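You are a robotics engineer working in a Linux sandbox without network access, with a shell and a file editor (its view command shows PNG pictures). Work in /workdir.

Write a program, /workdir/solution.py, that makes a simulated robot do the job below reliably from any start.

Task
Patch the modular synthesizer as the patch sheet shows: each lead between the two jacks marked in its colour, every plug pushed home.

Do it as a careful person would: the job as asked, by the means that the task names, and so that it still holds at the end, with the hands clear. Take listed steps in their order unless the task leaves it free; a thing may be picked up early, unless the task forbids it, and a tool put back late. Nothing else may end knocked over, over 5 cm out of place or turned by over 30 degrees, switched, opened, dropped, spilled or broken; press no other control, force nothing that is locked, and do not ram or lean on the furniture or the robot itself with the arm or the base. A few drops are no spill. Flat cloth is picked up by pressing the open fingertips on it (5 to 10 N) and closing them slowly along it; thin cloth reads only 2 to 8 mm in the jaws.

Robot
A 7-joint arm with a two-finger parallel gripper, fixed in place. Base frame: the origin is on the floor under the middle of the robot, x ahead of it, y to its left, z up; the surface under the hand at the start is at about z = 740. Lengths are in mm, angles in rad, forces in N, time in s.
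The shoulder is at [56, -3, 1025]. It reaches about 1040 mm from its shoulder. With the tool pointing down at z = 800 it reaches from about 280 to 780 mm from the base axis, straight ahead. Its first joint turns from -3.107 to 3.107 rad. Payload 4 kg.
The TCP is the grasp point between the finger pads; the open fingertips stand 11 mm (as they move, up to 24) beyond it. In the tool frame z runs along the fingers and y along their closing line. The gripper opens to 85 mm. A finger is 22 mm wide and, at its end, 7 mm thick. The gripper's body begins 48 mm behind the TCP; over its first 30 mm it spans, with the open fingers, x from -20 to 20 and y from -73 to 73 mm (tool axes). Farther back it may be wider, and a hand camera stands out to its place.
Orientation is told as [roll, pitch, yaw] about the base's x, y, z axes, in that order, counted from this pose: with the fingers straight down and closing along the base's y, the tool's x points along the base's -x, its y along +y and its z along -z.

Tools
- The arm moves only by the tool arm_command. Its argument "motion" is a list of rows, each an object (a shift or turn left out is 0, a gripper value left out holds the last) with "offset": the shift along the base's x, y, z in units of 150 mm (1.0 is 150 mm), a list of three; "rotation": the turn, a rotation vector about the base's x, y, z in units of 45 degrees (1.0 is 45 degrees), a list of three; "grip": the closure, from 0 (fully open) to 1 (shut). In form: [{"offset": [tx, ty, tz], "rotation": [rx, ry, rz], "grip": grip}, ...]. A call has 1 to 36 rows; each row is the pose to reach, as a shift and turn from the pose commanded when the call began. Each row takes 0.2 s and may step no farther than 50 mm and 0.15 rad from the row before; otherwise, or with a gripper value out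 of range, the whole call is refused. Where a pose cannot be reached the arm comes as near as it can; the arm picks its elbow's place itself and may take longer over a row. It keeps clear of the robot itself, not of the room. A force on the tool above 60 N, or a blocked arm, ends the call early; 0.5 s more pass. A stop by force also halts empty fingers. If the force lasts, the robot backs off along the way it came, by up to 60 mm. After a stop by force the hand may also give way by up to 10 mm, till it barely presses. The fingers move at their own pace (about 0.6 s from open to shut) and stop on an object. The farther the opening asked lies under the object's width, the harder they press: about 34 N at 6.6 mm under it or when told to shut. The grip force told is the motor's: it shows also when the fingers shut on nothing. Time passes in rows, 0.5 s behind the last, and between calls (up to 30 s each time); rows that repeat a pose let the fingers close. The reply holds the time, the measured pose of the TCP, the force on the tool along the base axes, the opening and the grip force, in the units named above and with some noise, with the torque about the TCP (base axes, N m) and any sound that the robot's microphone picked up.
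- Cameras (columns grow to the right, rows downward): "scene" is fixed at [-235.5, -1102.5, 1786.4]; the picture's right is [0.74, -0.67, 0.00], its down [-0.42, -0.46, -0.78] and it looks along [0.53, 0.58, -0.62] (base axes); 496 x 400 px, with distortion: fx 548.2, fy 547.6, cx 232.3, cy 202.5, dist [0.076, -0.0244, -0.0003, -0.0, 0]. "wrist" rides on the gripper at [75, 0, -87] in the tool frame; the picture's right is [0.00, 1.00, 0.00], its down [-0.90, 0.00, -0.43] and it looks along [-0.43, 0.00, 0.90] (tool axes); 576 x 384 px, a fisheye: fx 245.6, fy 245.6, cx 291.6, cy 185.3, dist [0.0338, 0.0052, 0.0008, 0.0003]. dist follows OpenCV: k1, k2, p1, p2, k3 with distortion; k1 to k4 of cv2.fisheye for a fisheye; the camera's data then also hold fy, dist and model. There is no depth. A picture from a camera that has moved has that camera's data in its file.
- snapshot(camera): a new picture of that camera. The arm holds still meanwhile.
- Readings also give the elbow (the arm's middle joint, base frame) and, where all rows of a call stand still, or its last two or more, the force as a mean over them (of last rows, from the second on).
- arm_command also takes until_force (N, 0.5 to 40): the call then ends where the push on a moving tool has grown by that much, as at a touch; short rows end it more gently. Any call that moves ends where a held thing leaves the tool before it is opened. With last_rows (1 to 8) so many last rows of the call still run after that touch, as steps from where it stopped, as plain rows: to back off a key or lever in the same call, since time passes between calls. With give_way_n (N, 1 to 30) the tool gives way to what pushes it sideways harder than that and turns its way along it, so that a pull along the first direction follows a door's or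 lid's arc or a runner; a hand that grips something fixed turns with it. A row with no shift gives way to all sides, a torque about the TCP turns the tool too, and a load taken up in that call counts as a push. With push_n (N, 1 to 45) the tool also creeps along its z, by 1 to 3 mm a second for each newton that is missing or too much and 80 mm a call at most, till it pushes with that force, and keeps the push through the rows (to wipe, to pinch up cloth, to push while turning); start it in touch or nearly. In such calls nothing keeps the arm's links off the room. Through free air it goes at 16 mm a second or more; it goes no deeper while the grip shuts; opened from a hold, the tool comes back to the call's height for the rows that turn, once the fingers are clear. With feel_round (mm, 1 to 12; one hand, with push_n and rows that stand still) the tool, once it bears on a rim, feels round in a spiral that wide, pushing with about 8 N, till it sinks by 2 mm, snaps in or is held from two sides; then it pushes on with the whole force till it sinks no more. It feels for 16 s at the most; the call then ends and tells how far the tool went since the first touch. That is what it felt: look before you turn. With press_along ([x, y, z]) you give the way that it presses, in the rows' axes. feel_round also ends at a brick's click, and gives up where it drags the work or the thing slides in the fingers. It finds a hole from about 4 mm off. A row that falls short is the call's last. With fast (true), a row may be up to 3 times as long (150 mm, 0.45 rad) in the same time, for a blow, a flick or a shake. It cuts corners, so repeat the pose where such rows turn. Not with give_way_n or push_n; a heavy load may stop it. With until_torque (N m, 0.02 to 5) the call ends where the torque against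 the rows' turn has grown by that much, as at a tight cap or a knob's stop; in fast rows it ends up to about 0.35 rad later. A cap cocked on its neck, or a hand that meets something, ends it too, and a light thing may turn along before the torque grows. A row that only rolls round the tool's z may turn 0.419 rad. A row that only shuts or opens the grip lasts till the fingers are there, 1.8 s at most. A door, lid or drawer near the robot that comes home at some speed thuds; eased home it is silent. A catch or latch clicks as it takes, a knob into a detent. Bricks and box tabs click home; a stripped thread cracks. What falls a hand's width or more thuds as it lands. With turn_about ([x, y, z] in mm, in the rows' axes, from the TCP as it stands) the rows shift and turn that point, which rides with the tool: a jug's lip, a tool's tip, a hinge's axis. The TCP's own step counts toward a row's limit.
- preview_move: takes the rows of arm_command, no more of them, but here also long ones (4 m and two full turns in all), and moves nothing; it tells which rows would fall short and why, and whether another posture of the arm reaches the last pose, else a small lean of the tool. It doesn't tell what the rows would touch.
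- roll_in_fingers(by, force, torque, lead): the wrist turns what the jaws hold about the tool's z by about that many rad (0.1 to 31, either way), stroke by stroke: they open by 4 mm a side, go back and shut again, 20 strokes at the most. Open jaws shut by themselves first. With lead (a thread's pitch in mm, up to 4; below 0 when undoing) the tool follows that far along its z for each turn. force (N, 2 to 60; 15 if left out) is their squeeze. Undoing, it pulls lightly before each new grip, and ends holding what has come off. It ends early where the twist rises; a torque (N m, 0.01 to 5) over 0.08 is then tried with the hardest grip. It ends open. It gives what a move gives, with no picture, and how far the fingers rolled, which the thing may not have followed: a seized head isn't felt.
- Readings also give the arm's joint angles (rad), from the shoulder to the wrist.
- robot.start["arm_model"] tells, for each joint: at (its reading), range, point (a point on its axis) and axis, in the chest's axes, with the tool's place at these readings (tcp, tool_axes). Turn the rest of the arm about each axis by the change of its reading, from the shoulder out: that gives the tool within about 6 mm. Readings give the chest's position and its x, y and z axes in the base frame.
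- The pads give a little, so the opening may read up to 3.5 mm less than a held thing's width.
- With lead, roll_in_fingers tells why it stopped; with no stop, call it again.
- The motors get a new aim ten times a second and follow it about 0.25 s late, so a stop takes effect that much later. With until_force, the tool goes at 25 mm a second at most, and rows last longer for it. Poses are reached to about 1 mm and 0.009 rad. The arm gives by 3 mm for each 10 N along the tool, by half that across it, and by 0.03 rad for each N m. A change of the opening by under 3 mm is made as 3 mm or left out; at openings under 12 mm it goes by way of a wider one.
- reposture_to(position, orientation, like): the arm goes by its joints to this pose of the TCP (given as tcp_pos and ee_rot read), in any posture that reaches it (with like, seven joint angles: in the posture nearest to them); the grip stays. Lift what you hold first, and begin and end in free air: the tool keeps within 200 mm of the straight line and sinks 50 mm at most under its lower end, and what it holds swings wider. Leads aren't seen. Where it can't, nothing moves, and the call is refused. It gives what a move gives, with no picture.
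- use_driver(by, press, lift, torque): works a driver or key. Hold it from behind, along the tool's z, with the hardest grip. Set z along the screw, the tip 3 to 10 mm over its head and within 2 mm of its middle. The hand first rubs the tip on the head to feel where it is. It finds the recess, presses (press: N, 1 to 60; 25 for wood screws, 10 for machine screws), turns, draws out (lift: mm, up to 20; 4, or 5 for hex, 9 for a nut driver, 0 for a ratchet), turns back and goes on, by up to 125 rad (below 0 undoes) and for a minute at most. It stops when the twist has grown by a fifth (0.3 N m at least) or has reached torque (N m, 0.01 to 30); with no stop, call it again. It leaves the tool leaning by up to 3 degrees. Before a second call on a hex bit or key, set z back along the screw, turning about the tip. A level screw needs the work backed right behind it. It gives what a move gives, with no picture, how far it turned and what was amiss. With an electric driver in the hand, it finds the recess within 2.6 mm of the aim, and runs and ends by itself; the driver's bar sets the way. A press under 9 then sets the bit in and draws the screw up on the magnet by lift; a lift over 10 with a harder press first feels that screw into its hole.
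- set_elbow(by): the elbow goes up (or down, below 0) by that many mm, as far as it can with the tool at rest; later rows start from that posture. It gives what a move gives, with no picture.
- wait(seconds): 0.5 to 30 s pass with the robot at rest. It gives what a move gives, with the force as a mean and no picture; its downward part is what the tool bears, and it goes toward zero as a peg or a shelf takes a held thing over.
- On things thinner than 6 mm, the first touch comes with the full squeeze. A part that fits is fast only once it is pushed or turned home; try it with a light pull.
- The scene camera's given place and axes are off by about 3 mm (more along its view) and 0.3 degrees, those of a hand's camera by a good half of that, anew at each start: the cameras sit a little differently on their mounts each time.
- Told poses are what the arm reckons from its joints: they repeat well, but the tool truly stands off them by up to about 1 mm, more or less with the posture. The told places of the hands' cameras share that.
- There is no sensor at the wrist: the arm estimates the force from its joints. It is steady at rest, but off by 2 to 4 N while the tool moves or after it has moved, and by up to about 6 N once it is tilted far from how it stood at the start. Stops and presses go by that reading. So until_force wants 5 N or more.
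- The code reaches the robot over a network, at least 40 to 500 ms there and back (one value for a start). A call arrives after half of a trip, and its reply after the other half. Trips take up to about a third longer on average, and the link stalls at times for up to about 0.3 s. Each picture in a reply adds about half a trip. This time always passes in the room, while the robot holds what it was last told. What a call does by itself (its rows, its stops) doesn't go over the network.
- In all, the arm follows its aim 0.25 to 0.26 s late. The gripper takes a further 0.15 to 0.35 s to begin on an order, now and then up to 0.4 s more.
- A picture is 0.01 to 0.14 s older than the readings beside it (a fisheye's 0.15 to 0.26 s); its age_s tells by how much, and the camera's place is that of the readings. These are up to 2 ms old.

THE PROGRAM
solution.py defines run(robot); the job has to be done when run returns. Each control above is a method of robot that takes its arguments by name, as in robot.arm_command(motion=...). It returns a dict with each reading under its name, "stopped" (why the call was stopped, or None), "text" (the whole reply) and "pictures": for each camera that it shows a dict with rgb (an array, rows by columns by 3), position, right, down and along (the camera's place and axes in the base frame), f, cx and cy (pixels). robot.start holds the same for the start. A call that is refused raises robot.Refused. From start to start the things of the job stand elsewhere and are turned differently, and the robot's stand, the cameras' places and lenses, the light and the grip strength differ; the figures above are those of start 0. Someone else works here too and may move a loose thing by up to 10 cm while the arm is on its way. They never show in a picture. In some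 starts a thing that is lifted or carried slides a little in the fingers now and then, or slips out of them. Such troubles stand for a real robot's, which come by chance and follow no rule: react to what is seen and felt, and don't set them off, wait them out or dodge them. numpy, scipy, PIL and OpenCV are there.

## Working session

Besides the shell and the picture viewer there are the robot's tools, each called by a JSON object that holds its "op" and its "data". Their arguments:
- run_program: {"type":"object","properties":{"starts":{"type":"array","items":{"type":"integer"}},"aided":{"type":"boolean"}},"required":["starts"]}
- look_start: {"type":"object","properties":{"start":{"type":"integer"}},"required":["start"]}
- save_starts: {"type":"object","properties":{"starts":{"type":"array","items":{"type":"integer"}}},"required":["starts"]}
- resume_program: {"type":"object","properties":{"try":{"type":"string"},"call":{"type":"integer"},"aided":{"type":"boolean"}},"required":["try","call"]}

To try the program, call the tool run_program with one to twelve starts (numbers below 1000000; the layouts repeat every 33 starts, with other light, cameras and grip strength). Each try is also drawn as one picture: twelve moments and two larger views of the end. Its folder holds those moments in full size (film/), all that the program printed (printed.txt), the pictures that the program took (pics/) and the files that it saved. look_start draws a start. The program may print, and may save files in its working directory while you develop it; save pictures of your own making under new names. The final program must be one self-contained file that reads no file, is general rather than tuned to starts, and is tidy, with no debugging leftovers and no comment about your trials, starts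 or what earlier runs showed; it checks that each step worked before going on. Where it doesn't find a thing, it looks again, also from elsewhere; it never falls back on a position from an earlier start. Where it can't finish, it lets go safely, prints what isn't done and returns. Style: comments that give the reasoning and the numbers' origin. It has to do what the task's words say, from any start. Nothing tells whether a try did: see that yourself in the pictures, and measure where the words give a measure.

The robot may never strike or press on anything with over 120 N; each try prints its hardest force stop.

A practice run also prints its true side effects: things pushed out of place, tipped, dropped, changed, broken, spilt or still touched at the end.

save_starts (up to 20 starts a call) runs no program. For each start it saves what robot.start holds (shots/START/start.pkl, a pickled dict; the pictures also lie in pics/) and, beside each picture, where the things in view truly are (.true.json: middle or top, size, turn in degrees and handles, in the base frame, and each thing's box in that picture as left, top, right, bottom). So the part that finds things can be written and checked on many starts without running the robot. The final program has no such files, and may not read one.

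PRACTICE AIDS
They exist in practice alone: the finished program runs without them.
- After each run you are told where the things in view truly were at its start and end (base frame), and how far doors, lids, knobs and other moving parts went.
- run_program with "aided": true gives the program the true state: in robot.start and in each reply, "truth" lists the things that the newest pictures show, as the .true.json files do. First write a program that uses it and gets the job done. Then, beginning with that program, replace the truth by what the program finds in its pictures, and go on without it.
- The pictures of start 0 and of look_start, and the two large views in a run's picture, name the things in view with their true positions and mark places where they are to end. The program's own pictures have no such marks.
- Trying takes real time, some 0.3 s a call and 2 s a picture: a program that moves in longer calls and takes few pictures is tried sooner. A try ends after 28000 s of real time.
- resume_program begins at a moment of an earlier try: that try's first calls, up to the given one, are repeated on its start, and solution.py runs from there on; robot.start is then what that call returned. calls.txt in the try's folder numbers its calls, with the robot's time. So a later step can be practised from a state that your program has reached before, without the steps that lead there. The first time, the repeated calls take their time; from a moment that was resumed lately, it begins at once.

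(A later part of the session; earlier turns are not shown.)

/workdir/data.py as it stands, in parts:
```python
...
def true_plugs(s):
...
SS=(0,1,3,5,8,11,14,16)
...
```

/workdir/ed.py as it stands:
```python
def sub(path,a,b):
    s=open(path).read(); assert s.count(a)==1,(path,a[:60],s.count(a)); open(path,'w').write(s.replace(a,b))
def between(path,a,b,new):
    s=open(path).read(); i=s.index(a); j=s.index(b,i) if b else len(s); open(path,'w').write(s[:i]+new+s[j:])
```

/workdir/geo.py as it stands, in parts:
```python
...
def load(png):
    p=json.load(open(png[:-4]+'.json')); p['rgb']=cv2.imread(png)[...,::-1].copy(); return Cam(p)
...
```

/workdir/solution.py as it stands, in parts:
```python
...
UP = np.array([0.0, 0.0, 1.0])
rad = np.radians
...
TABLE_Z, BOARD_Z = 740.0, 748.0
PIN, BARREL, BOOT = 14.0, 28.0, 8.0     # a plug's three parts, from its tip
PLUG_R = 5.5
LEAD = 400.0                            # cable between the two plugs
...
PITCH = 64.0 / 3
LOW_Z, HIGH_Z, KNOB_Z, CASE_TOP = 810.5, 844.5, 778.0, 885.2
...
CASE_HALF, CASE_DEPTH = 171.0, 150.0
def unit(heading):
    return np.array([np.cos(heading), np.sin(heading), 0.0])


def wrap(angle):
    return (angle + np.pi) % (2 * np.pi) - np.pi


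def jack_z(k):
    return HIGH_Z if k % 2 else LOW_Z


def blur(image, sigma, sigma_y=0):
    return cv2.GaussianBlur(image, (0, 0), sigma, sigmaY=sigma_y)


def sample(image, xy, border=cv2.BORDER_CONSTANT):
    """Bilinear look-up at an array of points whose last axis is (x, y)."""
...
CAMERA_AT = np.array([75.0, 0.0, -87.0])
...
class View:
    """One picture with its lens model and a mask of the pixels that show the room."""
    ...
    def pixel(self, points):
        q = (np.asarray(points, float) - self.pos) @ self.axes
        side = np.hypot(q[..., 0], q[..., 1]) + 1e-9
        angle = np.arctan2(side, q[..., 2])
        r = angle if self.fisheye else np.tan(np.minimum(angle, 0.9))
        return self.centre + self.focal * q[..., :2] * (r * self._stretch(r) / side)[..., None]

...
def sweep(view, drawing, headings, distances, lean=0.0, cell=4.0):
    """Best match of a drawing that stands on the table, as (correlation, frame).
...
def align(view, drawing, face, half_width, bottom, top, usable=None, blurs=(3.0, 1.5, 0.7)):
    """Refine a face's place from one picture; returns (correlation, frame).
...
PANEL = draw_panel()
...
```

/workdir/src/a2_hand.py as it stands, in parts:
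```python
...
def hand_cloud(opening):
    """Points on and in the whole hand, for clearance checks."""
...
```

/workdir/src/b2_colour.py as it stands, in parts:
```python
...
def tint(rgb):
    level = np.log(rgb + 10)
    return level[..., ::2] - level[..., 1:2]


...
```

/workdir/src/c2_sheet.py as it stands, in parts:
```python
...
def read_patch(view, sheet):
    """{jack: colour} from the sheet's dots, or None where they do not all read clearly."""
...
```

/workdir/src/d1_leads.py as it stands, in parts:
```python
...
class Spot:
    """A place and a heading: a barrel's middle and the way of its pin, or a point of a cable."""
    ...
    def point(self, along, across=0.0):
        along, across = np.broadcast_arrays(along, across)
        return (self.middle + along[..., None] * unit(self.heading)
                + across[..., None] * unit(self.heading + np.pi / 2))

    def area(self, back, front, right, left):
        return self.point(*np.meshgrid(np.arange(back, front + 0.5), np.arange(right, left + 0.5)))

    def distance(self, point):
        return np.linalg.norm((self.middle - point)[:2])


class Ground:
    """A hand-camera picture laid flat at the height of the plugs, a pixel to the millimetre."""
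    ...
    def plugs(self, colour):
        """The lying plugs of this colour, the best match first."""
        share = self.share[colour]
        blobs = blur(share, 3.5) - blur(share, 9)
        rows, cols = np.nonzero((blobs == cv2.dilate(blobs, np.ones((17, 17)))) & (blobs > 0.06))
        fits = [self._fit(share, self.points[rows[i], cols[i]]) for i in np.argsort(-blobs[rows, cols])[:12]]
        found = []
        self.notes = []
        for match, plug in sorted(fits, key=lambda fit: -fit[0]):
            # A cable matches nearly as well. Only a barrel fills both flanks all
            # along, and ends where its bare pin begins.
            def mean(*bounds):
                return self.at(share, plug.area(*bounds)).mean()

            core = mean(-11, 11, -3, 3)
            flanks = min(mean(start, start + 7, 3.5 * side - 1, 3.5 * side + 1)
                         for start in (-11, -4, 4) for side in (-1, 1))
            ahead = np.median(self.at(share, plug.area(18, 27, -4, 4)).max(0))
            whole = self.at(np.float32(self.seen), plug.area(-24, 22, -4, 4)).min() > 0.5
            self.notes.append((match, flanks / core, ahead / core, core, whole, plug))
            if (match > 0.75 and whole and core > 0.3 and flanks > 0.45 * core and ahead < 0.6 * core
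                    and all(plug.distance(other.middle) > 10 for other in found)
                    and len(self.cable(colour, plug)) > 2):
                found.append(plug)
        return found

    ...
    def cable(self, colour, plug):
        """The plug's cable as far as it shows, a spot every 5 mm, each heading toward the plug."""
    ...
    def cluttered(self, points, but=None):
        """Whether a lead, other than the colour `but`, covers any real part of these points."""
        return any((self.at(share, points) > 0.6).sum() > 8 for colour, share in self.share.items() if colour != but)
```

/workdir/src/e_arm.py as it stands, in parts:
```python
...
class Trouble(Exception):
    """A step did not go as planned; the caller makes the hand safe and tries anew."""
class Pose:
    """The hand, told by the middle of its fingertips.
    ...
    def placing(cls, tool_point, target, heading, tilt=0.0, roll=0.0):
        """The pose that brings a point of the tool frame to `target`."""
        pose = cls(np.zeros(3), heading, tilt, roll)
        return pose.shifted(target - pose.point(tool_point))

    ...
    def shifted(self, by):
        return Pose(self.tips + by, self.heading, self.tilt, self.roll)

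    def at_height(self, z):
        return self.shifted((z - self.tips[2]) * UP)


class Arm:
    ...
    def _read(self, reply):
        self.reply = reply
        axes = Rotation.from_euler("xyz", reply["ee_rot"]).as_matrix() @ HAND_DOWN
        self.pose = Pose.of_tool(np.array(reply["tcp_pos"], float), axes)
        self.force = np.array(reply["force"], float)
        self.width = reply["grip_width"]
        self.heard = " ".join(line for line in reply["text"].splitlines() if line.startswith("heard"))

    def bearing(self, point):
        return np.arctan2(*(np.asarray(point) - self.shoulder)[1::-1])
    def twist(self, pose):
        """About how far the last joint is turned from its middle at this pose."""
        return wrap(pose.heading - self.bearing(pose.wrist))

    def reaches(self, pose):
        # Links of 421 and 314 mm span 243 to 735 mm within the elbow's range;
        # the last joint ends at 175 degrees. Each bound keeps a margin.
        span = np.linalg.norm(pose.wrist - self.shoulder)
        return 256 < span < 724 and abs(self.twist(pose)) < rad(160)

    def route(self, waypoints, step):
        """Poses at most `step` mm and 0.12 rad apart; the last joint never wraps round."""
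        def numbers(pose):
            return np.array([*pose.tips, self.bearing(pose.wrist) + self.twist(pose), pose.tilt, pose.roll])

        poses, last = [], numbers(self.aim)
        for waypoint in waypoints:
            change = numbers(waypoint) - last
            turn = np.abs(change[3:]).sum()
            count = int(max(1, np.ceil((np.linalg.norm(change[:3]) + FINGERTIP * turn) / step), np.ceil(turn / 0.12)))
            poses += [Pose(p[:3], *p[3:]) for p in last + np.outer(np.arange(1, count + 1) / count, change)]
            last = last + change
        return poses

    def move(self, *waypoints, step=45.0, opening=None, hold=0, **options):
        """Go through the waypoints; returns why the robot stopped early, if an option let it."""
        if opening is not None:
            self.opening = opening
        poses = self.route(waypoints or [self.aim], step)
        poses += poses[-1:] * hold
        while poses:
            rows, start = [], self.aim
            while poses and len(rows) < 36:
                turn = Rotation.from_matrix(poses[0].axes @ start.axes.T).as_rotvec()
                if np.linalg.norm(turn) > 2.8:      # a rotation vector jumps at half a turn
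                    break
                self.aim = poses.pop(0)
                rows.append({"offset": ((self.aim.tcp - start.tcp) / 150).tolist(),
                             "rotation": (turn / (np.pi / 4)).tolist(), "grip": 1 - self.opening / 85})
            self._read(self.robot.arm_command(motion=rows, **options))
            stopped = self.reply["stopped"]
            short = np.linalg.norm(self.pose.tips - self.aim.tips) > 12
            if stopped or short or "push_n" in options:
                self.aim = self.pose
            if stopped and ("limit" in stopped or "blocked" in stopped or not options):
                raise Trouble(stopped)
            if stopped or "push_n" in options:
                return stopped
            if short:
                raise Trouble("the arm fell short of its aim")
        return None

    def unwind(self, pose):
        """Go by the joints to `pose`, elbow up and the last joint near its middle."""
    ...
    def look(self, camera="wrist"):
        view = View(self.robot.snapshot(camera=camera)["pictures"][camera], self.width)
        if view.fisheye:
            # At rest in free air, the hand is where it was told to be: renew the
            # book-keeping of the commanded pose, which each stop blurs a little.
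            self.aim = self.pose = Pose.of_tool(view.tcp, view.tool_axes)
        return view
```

View /workdir/v/s.png

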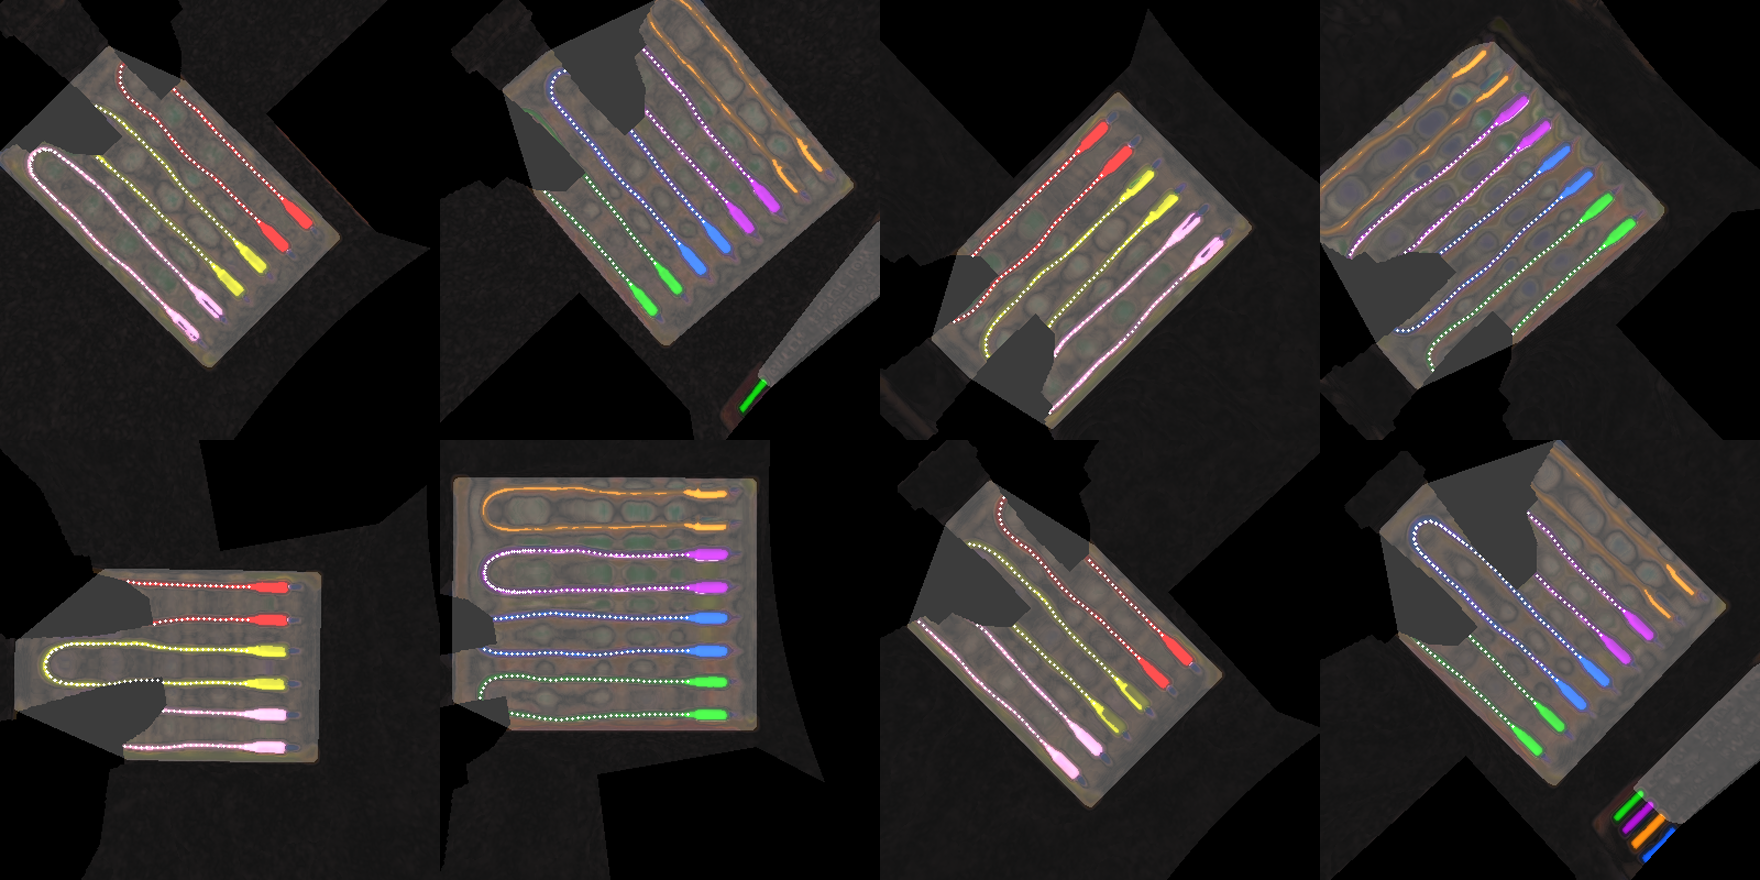

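```bash
cd /workdir; python3 - <<'E'
from ed import *
F='src/d1_leads.py'
sub(F,'''            flanks = min(mean(start, start + 7, 3.5 * side - 1, 3.5 * side + 1)
                         for start in (-11, -4, 4) for side in (-1, 1))''','''            flanks = min(mean(start, start + 7, -4.5, -2.5) + mean(start, start + 7, 2.5, 4.5)
                         for start in (-11, -4, 4)) / 2''')
sub(F,"flanks > 0.45 * core","flanks > 0.4 * core")
F='src/e_arm.py'
sub(F,'''    def at_height(self, z):
        return self.shifted((z - self.tips[2]) * UP)
''','''    def raised(self, by):
        """Higher by so much, along the way in which the hand is rolled."""
        return self.shifted(by * (UP + np.tan(self.roll) * unit(self.heading - np.pi / 2)))

    def at_height(self, z):
        return self.raised(z - self.tips[2])
''')
sub(F,'''    def route(self''','''    def within_reach(self, pose):
        """The pose, drawn toward the shoulder where the arm would be overstretched."""
        span = pose.wrist - self.shoulder
        out = np.linalg.norm(span[:2])
        excess = max(0.0, out - np.sqrt(726 ** 2 - span[2] ** 2))
        return pose.shifted(-excess * unit(self.bearing(pose.wrist)))

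    def route(self''')
sub(F,"poses += [Pose(p[:3], *p[3:]) for p in last + np.outer(np.arange(1, count + 1) / count, change)]","poses += [self.within_reach(Pose(p[:3], *p[3:]))\n                      for p in last + np.outer(np.arange(1, count + 1) / count, change)]")
sub(F,"step=45.0,","step=40.0,")
sub(F,'''        self.width = reply["grip_width"]
''','''        self.width = reply["grip_width"]
        self.joints = reply["joint angles"]
        log(reply)
''')
E
python3 t2.py | head -8
cat > src/a0_log.py <<'E'
LOG = []


def log(r):
    if isinstance(r, dict):
        import numpy as np
        r = "   t=%.1f p=%s f=%s w=%.1f j=%s %s %s" % (r["t"], r["tcp_pos"], r["force"], r["grip_width"], np.round(r["joint angles"], 1).tolist(), r["stopped"] or "",
            " ".join(l for l in r["text"].splitlines() if l.split(":")[0] not in ("t", "tcp_pos", "ee_rot", "force", "wrist_torque", "grip_width", "gripper_force", "joint angles", "elbow", "chest position", "chest axes", "stopped") and not l.startswith("joints allow"))[:260])
    with open("log.txt", "a") as f:
        f.write(str(r) + "\n")


E
cat > src/f_bench.py <<'E'
# ---- What stands on the table ---------------------------------------------------
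class Bench:
    def __init__(self):
        self.case = self.sheet = None
        self.plugged = {}       # jack: colour

    def blocks(self):
        """Everything tall, as boxes (frame, low corner, high corner)."""
        blocks = [(self.case, (-CASE_HALF, -CASE_DEPTH, TABLE_Z), (CASE_HALF, 0, CASE_TOP)),
                  (self.case, (-153, 0, KNOB_Z - 10), (153, 16, KNOB_Z + 10))]
        blocks += [(self.case, (k * PITCH - PLUG_R, 0, jack_z(k) - PLUG_R),
                    (k * PITCH + PLUG_R, BARREL + 2 * BOOT, jack_z(k) + PLUG_R)) for k in self.plugged]
        if self.sheet:
            blocks.append((self.sheet, (-SHEET_HALF, -30, TABLE_Z), (SHEET_HALF, 0, SHEET_TOP)))
        return blocks

    def solids(self):
        """Corners of what hides the ground, 5 mm wider for the errors of sight, and of the floor."""
        solids = [frame.point(*np.array(list(product(*zip(np.subtract(low, 5), np.add(high, 5))))).T)
                  for frame, low, high in self.blocks()]
        return solids + [self.case.point(*np.array(list(product((-2000, 2000), (TABLE_FRONT, 2000), [BOARD_Z]))).T)]

    def clearance(self, pose, opening):
        points, gap = pose.point(hand_cloud(opening)), np.inf
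        for frame, low, high in self.blocks():
            if np.linalg.norm(np.clip(frame.local(pose.tcp), low, high) - frame.local(pose.tcp)) < 230:
                local = frame.local(points)
                gap = min(gap, np.square(np.clip(local, low, high) - local).sum(1).min() ** 0.5)
        return gap

    def find_case(self, view):
        """Search a whole picture for the panel; true where it is found."""
        score, face = sweep(view, PANEL, rad(np.arange(-75, 76, 3)), np.arange(330, 850, 5))
        return self.track_case(view, face)

    def track_case(self, view, near=None):
        """Renew the case's place from a picture; true where the panel matches."""
        leads = np.linalg.norm(tint(blur(view.rgb, 1)) - GREY, axis=2) > 0.42
        usable = cv2.dilate(leads.astype(np.uint8), np.ones((5, 5))) == 0 if view.fisheye else None
        score, face = align(view, PANEL, near or self.case, 165, 792, CASE_TOP + 4, usable,
                            (3.0, 1.5, 0.7) if view.fisheye else (1.5, 0.7))
        log(f"case {score:.2f} {face.xy.round(1)} {np.degrees(face.heading):.2f}")
        if score > 0.62:
            self.case = face
        return score > 0.62


E
cat > src/g_job.py <<'E'
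# ---- The job ----------------------------------------------------------------------
TABLE_FRONT = 265.0     # the table reaches at least this far out from the panel
CARRY_Z = 905.0         # fingertips and plug pass 20 mm above the case
GRIP_AT = -3.0          # behind the barrel's middle: the pads then stop 6 mm short of the panel
TIP_AT = BARREL / 2 + PIN


class Grip:
    """How to take hold of something that lies at `spot` on the surface at `level`."""

    def __init__(self, spot, level, opening, tilt, roll):
        self.spot, self.level, self.opening, self.tilt, self.roll = spot, level, opening, tilt, roll
        # Tilt and roll each lower one edge of the fingertips, which then rests on the surface.
        lift = 11 * np.sin(abs(tilt)) + (opening / 2 + 7) * np.sin(abs(roll))
        under = Pose([*spot.middle[:2], level + PLUG_R], spot.heading, tilt, roll)
        self.pose = under.raised(lift - PLUG_R)

    def at(self, spot):
        return Grip(spot, self.level, self.opening, self.tilt, self.roll)


class Job:
    def __init__(self, robot):
        self.robot, self.arm, self.bench = robot, Arm(robot), Bench()
        self.patch = {}         # jack: colour, as the sheet has it
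        self.lying = {}         # colour: where its loose plugs were last seen
        self.bias = {}          # side: where holes truly were, from where the camera put them

    # -- Looking around --
    def find_case(self):
        """From the scene camera and the hand camera; failing that, from all round."""
        bench, arm = self.bench, self.arm
        pictures = self.robot.start["pictures"]
        scene, hand = View(pictures["scene"]), View(pictures["wrist"])
        found = bench.find_case(scene) or bench.find_case(hand)
        for bearing in rad([0, -50, 50, -25, 25]):
            if found:
                return
            arm.unwind(Pose(arm.shoulder + 400 * unit(bearing) + 45 * UP, bearing, rad(30)))
            found = bench.find_case(arm.look()) or bench.find_case(arm.look("scene"))
        if not found:
            raise Trouble("the synthesizer was not found")

    def read_sheet(self):
        """Look beside and behind the case, from above the sheet's top, until its dots read."""
        arm, case = self.arm, self.bench.case
        for u, back in ((400, 290), (400, 370), (500, 320), (300, 320), (-400, 300), (0, 400)):
            target = case.point(u, -260, 1065)
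            poses = (Pose(target - back * unit(heading), heading, rad(50))
                     for heading in case.heading + rad([0, -12, 12, -25, 25, -40, 40]))
            pose = next((pose for pose in poses if arm.reaches(pose) and arm.elbow_out(pose)), None)
            if pose is None:
                continue
            arm.unwind(pose)
            arm.move(hold=1)
            view = arm.look()
            _, sheet = sweep(view, SHEET, case.heading + rad(np.arange(-36, 37, 3)), np.arange(330, 1000, 6), SHEET_LEAN)
            score, sheet = align(view, SHEET, sheet, 210, 745, 1040)
            log(f"sheet {score:.2f} {case.local([*sheet.xy, 740]).round()}")
            self.patch = read_patch(view, sheet) if score > 0.65 else None
            if self.patch:
                self.bench.sheet = sheet
                return
        raise Trouble("the patch sheet could not be read")

    def look_down(self, point):
        """A map of the table round a point, taken from above it with the fingers out of the way."""
        arm, case = self.arm, self.bench.case
        above = np.append(point[:2], 1035) - 30 * case.inward
        arm.move(self.aloft(), Pose.placing(CAMERA_AT, above, case.heading, rad(10)), opening=85, hold=1)
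        return Ground(arm.look(), np.append(point[:2], 0) - 50 * case.inward, 210, self.bench.solids())

    def aloft(self):
        return self.arm.aim.at_height(max(CARRY_Z, self.arm.aim.tips[2]))

    def face_panel(self, side, **options):
        """Look at the panel from before its left or right part, and renew the case's place."""
        arm, bench = self.arm, self.bench
        for tilt, out in ((10, 125), (25, 150)):
            pose = Pose(bench.case.point(110 * side, out, CARRY_Z), bench.case.heading, rad(tilt))
            arm.move(self.aloft(), pose, hold=1, **options)
            view = arm.look()
            if bench.track_case(view) or bench.find_case(view):
                return view
        if not bench.find_case(arm.look("scene")):
            raise Trouble("the panel is not where it was")
        return self.face_panel(side, **options)

    def survey(self):
        for u in (-290, 320):
            ground = self.look_down(self.bench.case.point(u, -50, 0))
            for colour in TINTS:
                plugs = ground.plugs(colour)
                if plugs:
                    self.lying[colour] = np.mean([plug.middle for plug in plugs[:2]], 0)

    def find_plug(self, colour):
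        """A loose plug of this colour, the inner one of two, and the map that shows it."""
        case = self.bench.case
        last = self.lying.get(colour, case.point(400, -50, 0))
        side = np.sign(case.local(last)[0])
        places = [last] + [case.point(side * u, d, 0) for u, d in (
            (280, -20), (110, 90), (400, 0), (280, 120), (-110, 90), (300, -130), (-280, -20), (-400, 0))]
        for place in places:
            ground = self.look_down(place)
            plugs = ground.plugs(colour)[:2 - list(self.bench.plugged.values()).count(colour)]
            if plugs and plugs[0].distance(place) > 110:        # a slanting view: look again from above
                ground = self.look_down(plugs[0].middle)
                plugs = ground.plugs(colour)[:len(plugs)] or plugs
            if plugs:
                plugs.sort(key=lambda plug: abs(case.local(plug.middle)[0]))
                self.lying[colour] = np.mean([plug.middle for plug in plugs], 0)
                log(f"found {colour} " + " ".join(f"{case.local(p.middle)[:2].round()} {np.degrees(wrap(p.heading - case.heading)):.0f}" for p in plugs))
                return plugs, ground
        raise Trouble(f"no loose {colour} plug was found")

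    # -- Planning --
    def order(self):
        """The jacks in the order of work, lead by lead.

        Beside one upper plug the fingers can lean away to reach a lower jack; between
        two they cannot. Leads nearer the case go first, so that none is drawn over another."""
        place = {colour: self.bench.case.local(point)[0] for colour, point in self.lying.items()}
        place = {colour: place.get(colour, 500.0) for colour in TINTS}
        # Of a lead's two jacks, the one nearer its board comes first: the free end is dragged less.
        jacks = {colour: sorted((k for k in self.patch if self.patch[k] == colour),
                                key=lambda k: -k * place[colour]) for colour in TINTS}

        def cost(colours):
            turn = {k: i for i, k in enumerate(k for colour in colours for k in jacks[colour])}
            hemmed = [sum(turn.get(k + step, 99) < turn[k] for step in (-1, 1)) for k in turn if k % 2 == 0]
            crossed = sum(place[a] / place[b] > 1 for a, b in combinations(colours, 2))
            swaps = sum(place[a] * place[b] < 0 for a, b in zip(colours, colours[1:]))
            return 100 * hemmed.count(2) + 1.5 * hemmed.count(1) + crossed + 0.1 * swaps

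        return [k for colour in min(permutations(TINTS), key=cost) for k in jacks[colour]]

    def footing(self, spot, ground, colour, length, fussy=True):
        """(level, opening) where a thing lies flat with room for the fingers, else None."""
        on_board = ground.at(ground.board, spot.area(-length, length, -1, 1)).mean()
        level = BOARD_Z if on_board > 0.5 else TABLE_Z
        if fussy and (0.08 < on_board < 0.92 or ground.cluttered(spot.area(-length, length + 10, -4, 4), but=colour)):
            return None
        for opening in (25, 18):
            pads = np.concatenate([spot.area(-13, 13, 9, opening / 2 + 8), spot.area(-13, 13, -opening / 2 - 8, -9)])
            stepped = level == TABLE_Z and ground.at(ground.board, pads).mean() > 0.03
            if not stepped and not ground.cluttered(pads):
                return level, opening
        return None if fussy else (level, 18)

    def fits(self, grip, margin):
        return self.arm.reaches(grip.pose) and all(
            self.bench.clearance(grip.pose.raised(by), grip.opening) > margin for by in (0, 45, 90))

    def plan_grip(self, plug, ground, colour, fussy=True, margin=7):
        """The wrist leans back by 10 degrees or more, since it has to clear the panel later.
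        More than 10 degrees of roll would lift the upper pad off the lying plug."""
        spot = Spot(plug.point(GRIP_AT), plug.heading)
        footing = self.footing(spot, ground, colour, 20, fussy)
        if footing is None:
            return None
        grips = (Grip(spot, *footing, rad(tilt), rad(roll))
                 for tilt, roll in ((10, 0), (15, 0), (10, 5), (10, -5), (15, 8), (15, -8)))
        return next((grip for grip in grips if self.fits(grip, margin)), None)

    def plan_drag(self, plug, ground, colour, least):
        """Where to pinch the plug's cable, and where to draw it, for the plug to lie well."""
        case, options = self.bench.case, []
        anchors = [case.jack(k) for k, plugged in self.bench.plugged.items() if plugged == colour]
        for index, spot in list(enumerate(ground.cable(colour, plug)))[5::3]:
            footing = self.footing(spot, ground, colour, 8)
            grips = [Grip(spot, footing[0], 18, rad(tilt), 0) for tilt in (5, -8, 18)] if footing else []
            grips = [grip for grip in grips if self.fits(grip, 10)]
            options += [(length + 0.5 * abs(turn) + index, grip, rad(turn), length, 5 * index)
                        for grip in grips for turn in (0, 12, -12, 25, -25, 45, -45, 70, -70, 100, -100)
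                        for length in range(least, 220, 15)]
        tried = {}
        for _, grip, turn, length, used in sorted(options, key=lambda option: option[0]):
            way = -unit(grip.spot.heading + turn)
            end = grip.spot.middle + length * way
            if case.local(end)[1] > TABLE_FRONT - 25 or any(
                    np.linalg.norm(end - anchor) > LEAD - used - 30 for anchor in anchors):
                continue
            # The plug trails the pinch like a drawbar.
            bar, trailing = plug.distance(grip.spot.middle), plug.middle
            for gone in np.linspace(0, length, 12):
                to_plug = (trailing - grip.spot.middle - gone * way)[:2]
                heading = np.arctan2(to_plug[1], to_plug[0])
                trailing = grip.spot.middle + gone * way + bar * unit(heading)
            key = (*(trailing[:2] / 6).round(), round(heading / 0.15))
            if key not in tried:
                tried[key] = self.plan_grip(Spot(trailing, heading), ground, colour, margin=16) is not None
            if tried[key]:
                drawn = grip.at(Spot(end, heading))
                if self.fits(drawn, 10) and self.fits(grip.at(Spot((end + grip.spot.middle) / 2, heading)), 8):
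                    return grip, drawn, trailing
        raise Trouble(f"no way to draw the {colour} plug into the open")

    # -- Handling --
    def hover(self, grip):
        arm, pose = self.arm, grip.pose.raised(40)
        arm.move(self.aloft(), pose.at_height(CARRY_Z), opening=grip.opening)
        arm.move(pose, step=22, hold=1)

    def touch_down(self, grip):
        """Feel for the surface; returns the pose in which the fingertips just clear it."""
        arm = self.arm
        arm.move(grip.pose.raised(9), step=16)
        arm.move(grip.pose.at_height(grip.pose.tips[2] + TABLE_Z - grip.level - 5), step=3, until_force=7)
        touch = arm.pose
        log(f"touch {touch.tips[2] - grip.pose.tips[2]:.1f} level {grip.level}")
        return grip.pose.at_height(touch.tips[2] + 1.0)

    def drag(self, plug, ground, colour, least=30):
        arm = self.arm
        grip, drawn, self.lying[colour] = self.plan_drag(plug, ground, colour, least)
        log(f"drag {self.bench.case.local(grip.spot.middle).round()} to {self.bench.case.local(drawn.spot.middle).round()}")
        self.hover(grip)
        arm.move(self.touch_down(grip))
        arm.move(opening=0)
        log(f"pinched {arm.width}")
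        arm.move(grip.pose.raised(6), drawn.pose.raised(6 + BOARD_Z - grip.level), step=14)
        arm.move(opening=18)
        arm.move(self.aloft(), step=30)

    def pick(self, plug, grip, colour):
        """Grip the plug; returns the grip as it was made, and the plug's middle in the tool frame."""
        arm = self.arm
        for _ in range(2):
            self.hover(grip) if _ == 0 else arm.move(grip.pose.raised(40), hold=1)
            close = Ground(arm.look(), plug.middle, 70, self.bench.solids(), grip.level)
            seen = [other for other in close.plugs(colour)
                    if other.distance(plug.middle) < 14 and abs(wrap(other.heading - plug.heading)) < 0.4]
            if not seen:
                raise Trouble(f"the {colour} plug is not where it was seen")
            moved, plug = seen[0].distance(plug.middle), seen[0]
            log(f"hover moved {moved:.1f}")
            grip = grip.at(Spot(plug.point(GRIP_AT), plug.heading))
            if not self.fits(grip, 3):
                raise Trouble(f"no room for the hand at the {colour} plug")
            if moved < 7:
                break
        arm.move(grip.pose.raised(25), step=16)
        pose = self.touch_down(grip)
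        rise = pose.tips[2] - grip.pose.tips[2] - 1
        if rise > 3 and abs(rise - (BOARD_Z - grip.level)) > 2:
            raise Trouble("a finger came down on something")
        arm.move(pose)
        arm.move(opening=0)
        if not 8.5 < arm.width < 12.5:
            raise Trouble(f"the fingers closed to {arm.width:.1f} mm, not on one plug")
        level = min((TABLE_Z, BOARD_Z), key=lambda z: abs(z - grip.level - rise))
        middle = (np.append(plug.middle[:2], grip.level + rise + PLUG_R) - arm.pose.tcp) @ arm.pose.axes
        log(f"picked w={arm.width} rise {rise:.1f} level {level} middle {middle.round(1)} tilt {np.degrees(grip.tilt):.0f} roll {np.degrees(grip.roll):.0f}")
        return grip, middle * [1, 0, 1]

    def slip(self, view, colour, middle, tilt):
        """How far the held plug's shoulder shows ahead of where it should be."""
        axis, up = np.array([np.cos(tilt), 0, np.sin(tilt)]), np.array([np.sin(tilt), 0, -np.cos(tilt)])
        along = np.arange(2, 26, 0.25)
        # The camera looks back at the plug, so the shoulder's lower rim, beside the pin, bounds it.
        rim = middle - 4.4 * up + along[:, None, None] * axis + np.outer([-3.3, 3.3], [0, 1, 0])
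        way = TINTS[colour] - GREY
        depth = ((tint(sample(view.rgb, view.pixel(view.tcp + rim @ view.tool_axes.T))) - GREY) @ way).mean(1)
        fall = -np.gradient(blur(depth[None] / (way @ way), 3)[0])
        return along[fall.argmax()] - BARREL / 2 if fall.max() > 0.02 else np.inf

    def insert(self, jack, grip, middle):
        arm, bench, colour = self.arm, self.bench, self.patch[jack]
        u, d, _ = bench.case.local(grip.spot.middle)
        side = 1 if u > 0 else -1
        # Up, then out from beside the case, so that the cable does not wrap round its corner.
        up = grip.pose.at_height(CARRY_Z)
        arm.move(up, up.shifted(-max(0, 50 - d) * bench.case.inward), step=30)
        view = self.face_panel(side, step=30)
        slip = self.slip(view, colour, middle, grip.tilt)
        log(f"slip {slip:.1f} w={arm.width}")
        if not 8.5 < arm.width < 12.5 or abs(slip) > 4:
            raise Trouble(f"the {colour} plug has slipped in the fingers")
        case = bench.case
        tip = middle + (TIP_AT + slip) * np.array([np.cos(grip.tilt), 0, np.sin(grip.tilt)])
        hole = case.jack(jack) + self.bias.get(side, np.zeros(3))

        def before(out, roll):
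            return Pose.placing(tip, hole - out * case.inward, case.heading, grip.tilt, roll)

        room = {roll: min(4, bench.clearance(before(-PIN, roll), 17) + 1) for roll in rad([0, 15, -15, 22, -22])
                if arm.reaches(before(-PIN, roll))}
        roll = max(room, key=room.get)
        log(f"room {room[roll]:.1f} roll {np.degrees(roll):.0f}")
        arm.move(before(45, roll).at_height(CARRY_Z), before(12, roll).at_height(CARRY_Z - 15), step=30)
        arm.move(before(12, roll), before(6, roll), step=16, hold=1)
        snapped = False
        for push in (16, 19, 22):
            arm.move(push_n=push, feel_round=5, press_along=case.inward.tolist())
            snapped = "snap" in arm.heard
            off = arm.pose.point(tip) - case.jack(jack) - PIN * case.inward
            log(f"pushed {jack} {push} snap={snapped} off={(off @ case.axes.T).round(1)}")
            if snapped or (off - self.bias.get(side, 0)) @ case.inward < 5 - PIN:
                break
        if not snapped:
            arm.move(before(12, roll), step=6)
            raise Trouble(f"the {colour} plug did not snap into its jack")
        self.bias[side] = (off + self.bias.get(side, off)) / 2
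        bench.plugged[jack] = colour
        arm.move(opening=17)
        arm.move(arm.aim.shifted(-60 * arm.aim.axes[:, 2]), step=20)

    def put_back(self, grip):
        """Lay a held plug down where it came from; it was flat and clear there."""
        arm = self.arm
        if arm.width > 8.5:
            arm.move(self.aloft(), self.bench_side(), grip.pose.at_height(CARRY_Z), grip.pose.raised(25), step=25)
            arm.move(grip.pose.raised(1), step=4, until_force=7)
        self.let_go()

    def bench_side(self):
        aloft = self.aloft()
        return aloft.shifted(-max(0, 70 - self.bench.case.local(aloft.tips)[1]) * self.bench.case.inward)

    def let_go(self):
        self.arm.move(opening=max(18, self.arm.opening))
        self.arm.move(self.aloft(), step=25)

    def tidy_posture(self):
        """Long sweeps wind the arm's first and third joints against each other."""
        arm, case = self.arm, self.bench.case
        if abs(arm.joints[2]) > 1.2 or abs(arm.joints[6] - arm.twist(arm.pose)) > 1.2:
            pose = Pose(case.point(case.local(arm.aim.tips)[0] / 2, 0, 1000), case.heading)
            arm.move(self.aloft(), arm.aim.at_height(1000))
            arm.unwind(pose)

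    def plug_in(self, jack):
        """One plug, from the table into its jack; true when it is home."""
        colour, failures = self.patch[jack], 0
        for _ in range(10):
            grip = None
            try:
                self.tidy_posture()
                plugs, ground = self.find_plug(colour)
                planned = self.plan_grip(plugs[0], ground, colour, fussy=failures < 3)
                if planned is None or failures % 3 == 2:
                    failures += planned is not None
                    self.drag(plugs[0], ground, colour)
                    continue
                grip, middle = self.pick(plugs[0], planned, colour)
                self.insert(jack, grip, middle)
                self.lying[colour] = plugs[-1].middle
                return True
            except Trouble as trouble:
                print(f"{colour}, jack {jack}: {trouble}")
                log(f"TROUBLE {trouble}")
                failures += 1
                self.put_back(grip) if grip and jack not in self.bench.plugged else self.let_go()
        return False


def run(robot):
    job = Job(robot)
    job.find_case()
    job.read_sheet()
    case = job.bench.case
    job.arm.unwind(Pose(case.point(0, 40, 1040), case.heading))
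    job.face_panel(-1)
    job.survey()
    order = job.order()
    log(order)
    for jack in order:
        log(f"==== jack {jack} {job.patch[jack]}")
        job.plug_in(jack)
    job.face_panel(1)
    job.face_panel(-1)
    print("missing", [k for k in order if k not in job.bench.plugged])
E
python3 - <<'E'
from ed import *
sub('src/e_arm.py','''    def within_reach(self''','''    def elbow_out(self, pose):
        """With the wrist nearer than a forearm to the point above the shoulder, the elbow flips."""
        return np.linalg.norm(pose.wrist - self.shoulder - 421 * UP) > 330

    def within_reach(self''')
E
cat src/*.py > solution.py; python3 -m pyflakes solution.py 2>&1 | head; python3 - <<'E'
from data import *
print(len(hand_cloud(25)))
st=pickle.load(open('shots/0/start.pkl','rb'))
class R: start=st
for s in SS:
    st=R.start=pickle.load(open(f'shots/{s}/start.pkl','rb')); j=Job(R); P,f=true_plugs(s); V=survey(s); j.bench.case=f; j.bench.track_case(V[1]); out=[]
    for i,cols in ((2,('red','yellow','pink')),(4,('green','blue','purple','orange'))):
        if i>=len(V): continue
        g=Ground(V[i],P[cols[1]][0][0]-50*f.inward,210,j.bench.solids())
        for c in cols:
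            for p in sorted(g.plugs(c),key=lambda p:abs(f.local(p.middle)[0])):
                j.lying[c]=p.middle
                gr=j.plan_grip(p,g,c)
                if gr: out.append(f"{c[:2]}{np.degrees(gr.tilt):.0f}/{np.degrees(gr.roll):.0f}" if (gr.roll or gr.tilt>.2 or gr.opening<25 or gr.level<748) else '.')
                else:
                    t=time.time()
                    try: a,b,e=j.plan_drag(p,g,c,30); out.append(f"{c[:2]}{f.local(p.middle)[:2].round()}:{f.local(a.spot.middle)[:2].round()}>{f.local(b.spot.middle)[:2].round()} t{np.degrees(a.tilt):.0f} {time.time()-t:.1f}s")
                    except Trouble as e: out.append(f"{c[:2]}{f.local(p.middle)[:2].round()} FAIL {time.time()-t:.1f}s")
    j.patch={-7:'red',-4:'red',-6:'pink',-3:'pink',-5:'yellow',-1:'yellow',-2:'blue',2:'blue',0:'purple',5:'purple',1:'orange',3:'orange',4:'green',6:'green'}
    print(s,*out)
print(j.order())
E
cat log.txt | grep case; rm log.txt
```

```text
clutter 3 orange False
clutter 11 orange False
clutter 16 orange False
0.27303457260131836 1.832972764968872
[0.82 0.45 0.03 0.53 1.   0.   0.  ] [ 0.99  1.09  0.3   1.    1.    6.   16.  ]
[[ 0.84  0.45  0.21  0.62  1.    4.    8.  ]
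 [ 0.84  0.45  0.21  0.62  1.    4.    8.  ]
 [ 0.84  0.49  0.16  0.54  1.    4.   16.  ]
python3.13: No module named pyflakes
2834
0 re[-205.  -13.]:[-206.   34.]>[-208.   64.] t5 0.0s re10/-5 . . . . gr10/5 . . . . . . .
1 re[-216.  -58.]:[-213.   19.]>[-211.   94.] t18 0.2s re10/-5 . . . . gr15/8 . . . . . . .
3 re[-222.  -70.]:[-225.   22.]>[-243.   95.] t18 0.3s . . . . . gr[219. -30.]:[221.  17.]>[235.  43.] t18 0.1s . . . . . . .
5 re[-216.   -2.]:[-219.   45.]>[-220.   75.] t5 0.0s . . . . . . . . . . . . .
8 re[-203.  -63.]:[-205.   14.]>[-221.   87.] t18 0.3s re15/-8 . . . . gr10/5 . . . . . . .
11 re[-220.  -23.]:[-211.   23.]>[-202.   67.] t18 0.0s . . . . . gr[217. -94.]:[232.  -3.]>[267.  25.] t18 0.2s . . . . . . .
14 re[-209.  -59.]:[-211.   63.]>[-213.  138.] t-8 0.2s re10/-5 . . . .
16 re[-209.  -29.]:[-211.   18.]>[-213.   63.] t18 0.1s re10/-5 . . . . gr[233. -13.]:[229.  34.]>[228.  64.] t5 0.0s . . . . . . .
[6, 4, 2, -2, 5, 0, 3, 1, -7, -4, -6, -3, -5, -1]
case 0.94 [ 490.4 -113.8] 1.21
case 0.93 [ 369.7 -325.6] -47.15
case 0.94 [395.  363.4] 46.96
case 0.95 [ 343.3 -443.8] -42.07
case 0.94 [ 376.3 -397.6] -43.84
case 0.93 [498.  127.5] -9.55
case 0.94 [ 451.2 -213.9] 1.52
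case 0.94 [492.2 391.1] 46.91
```

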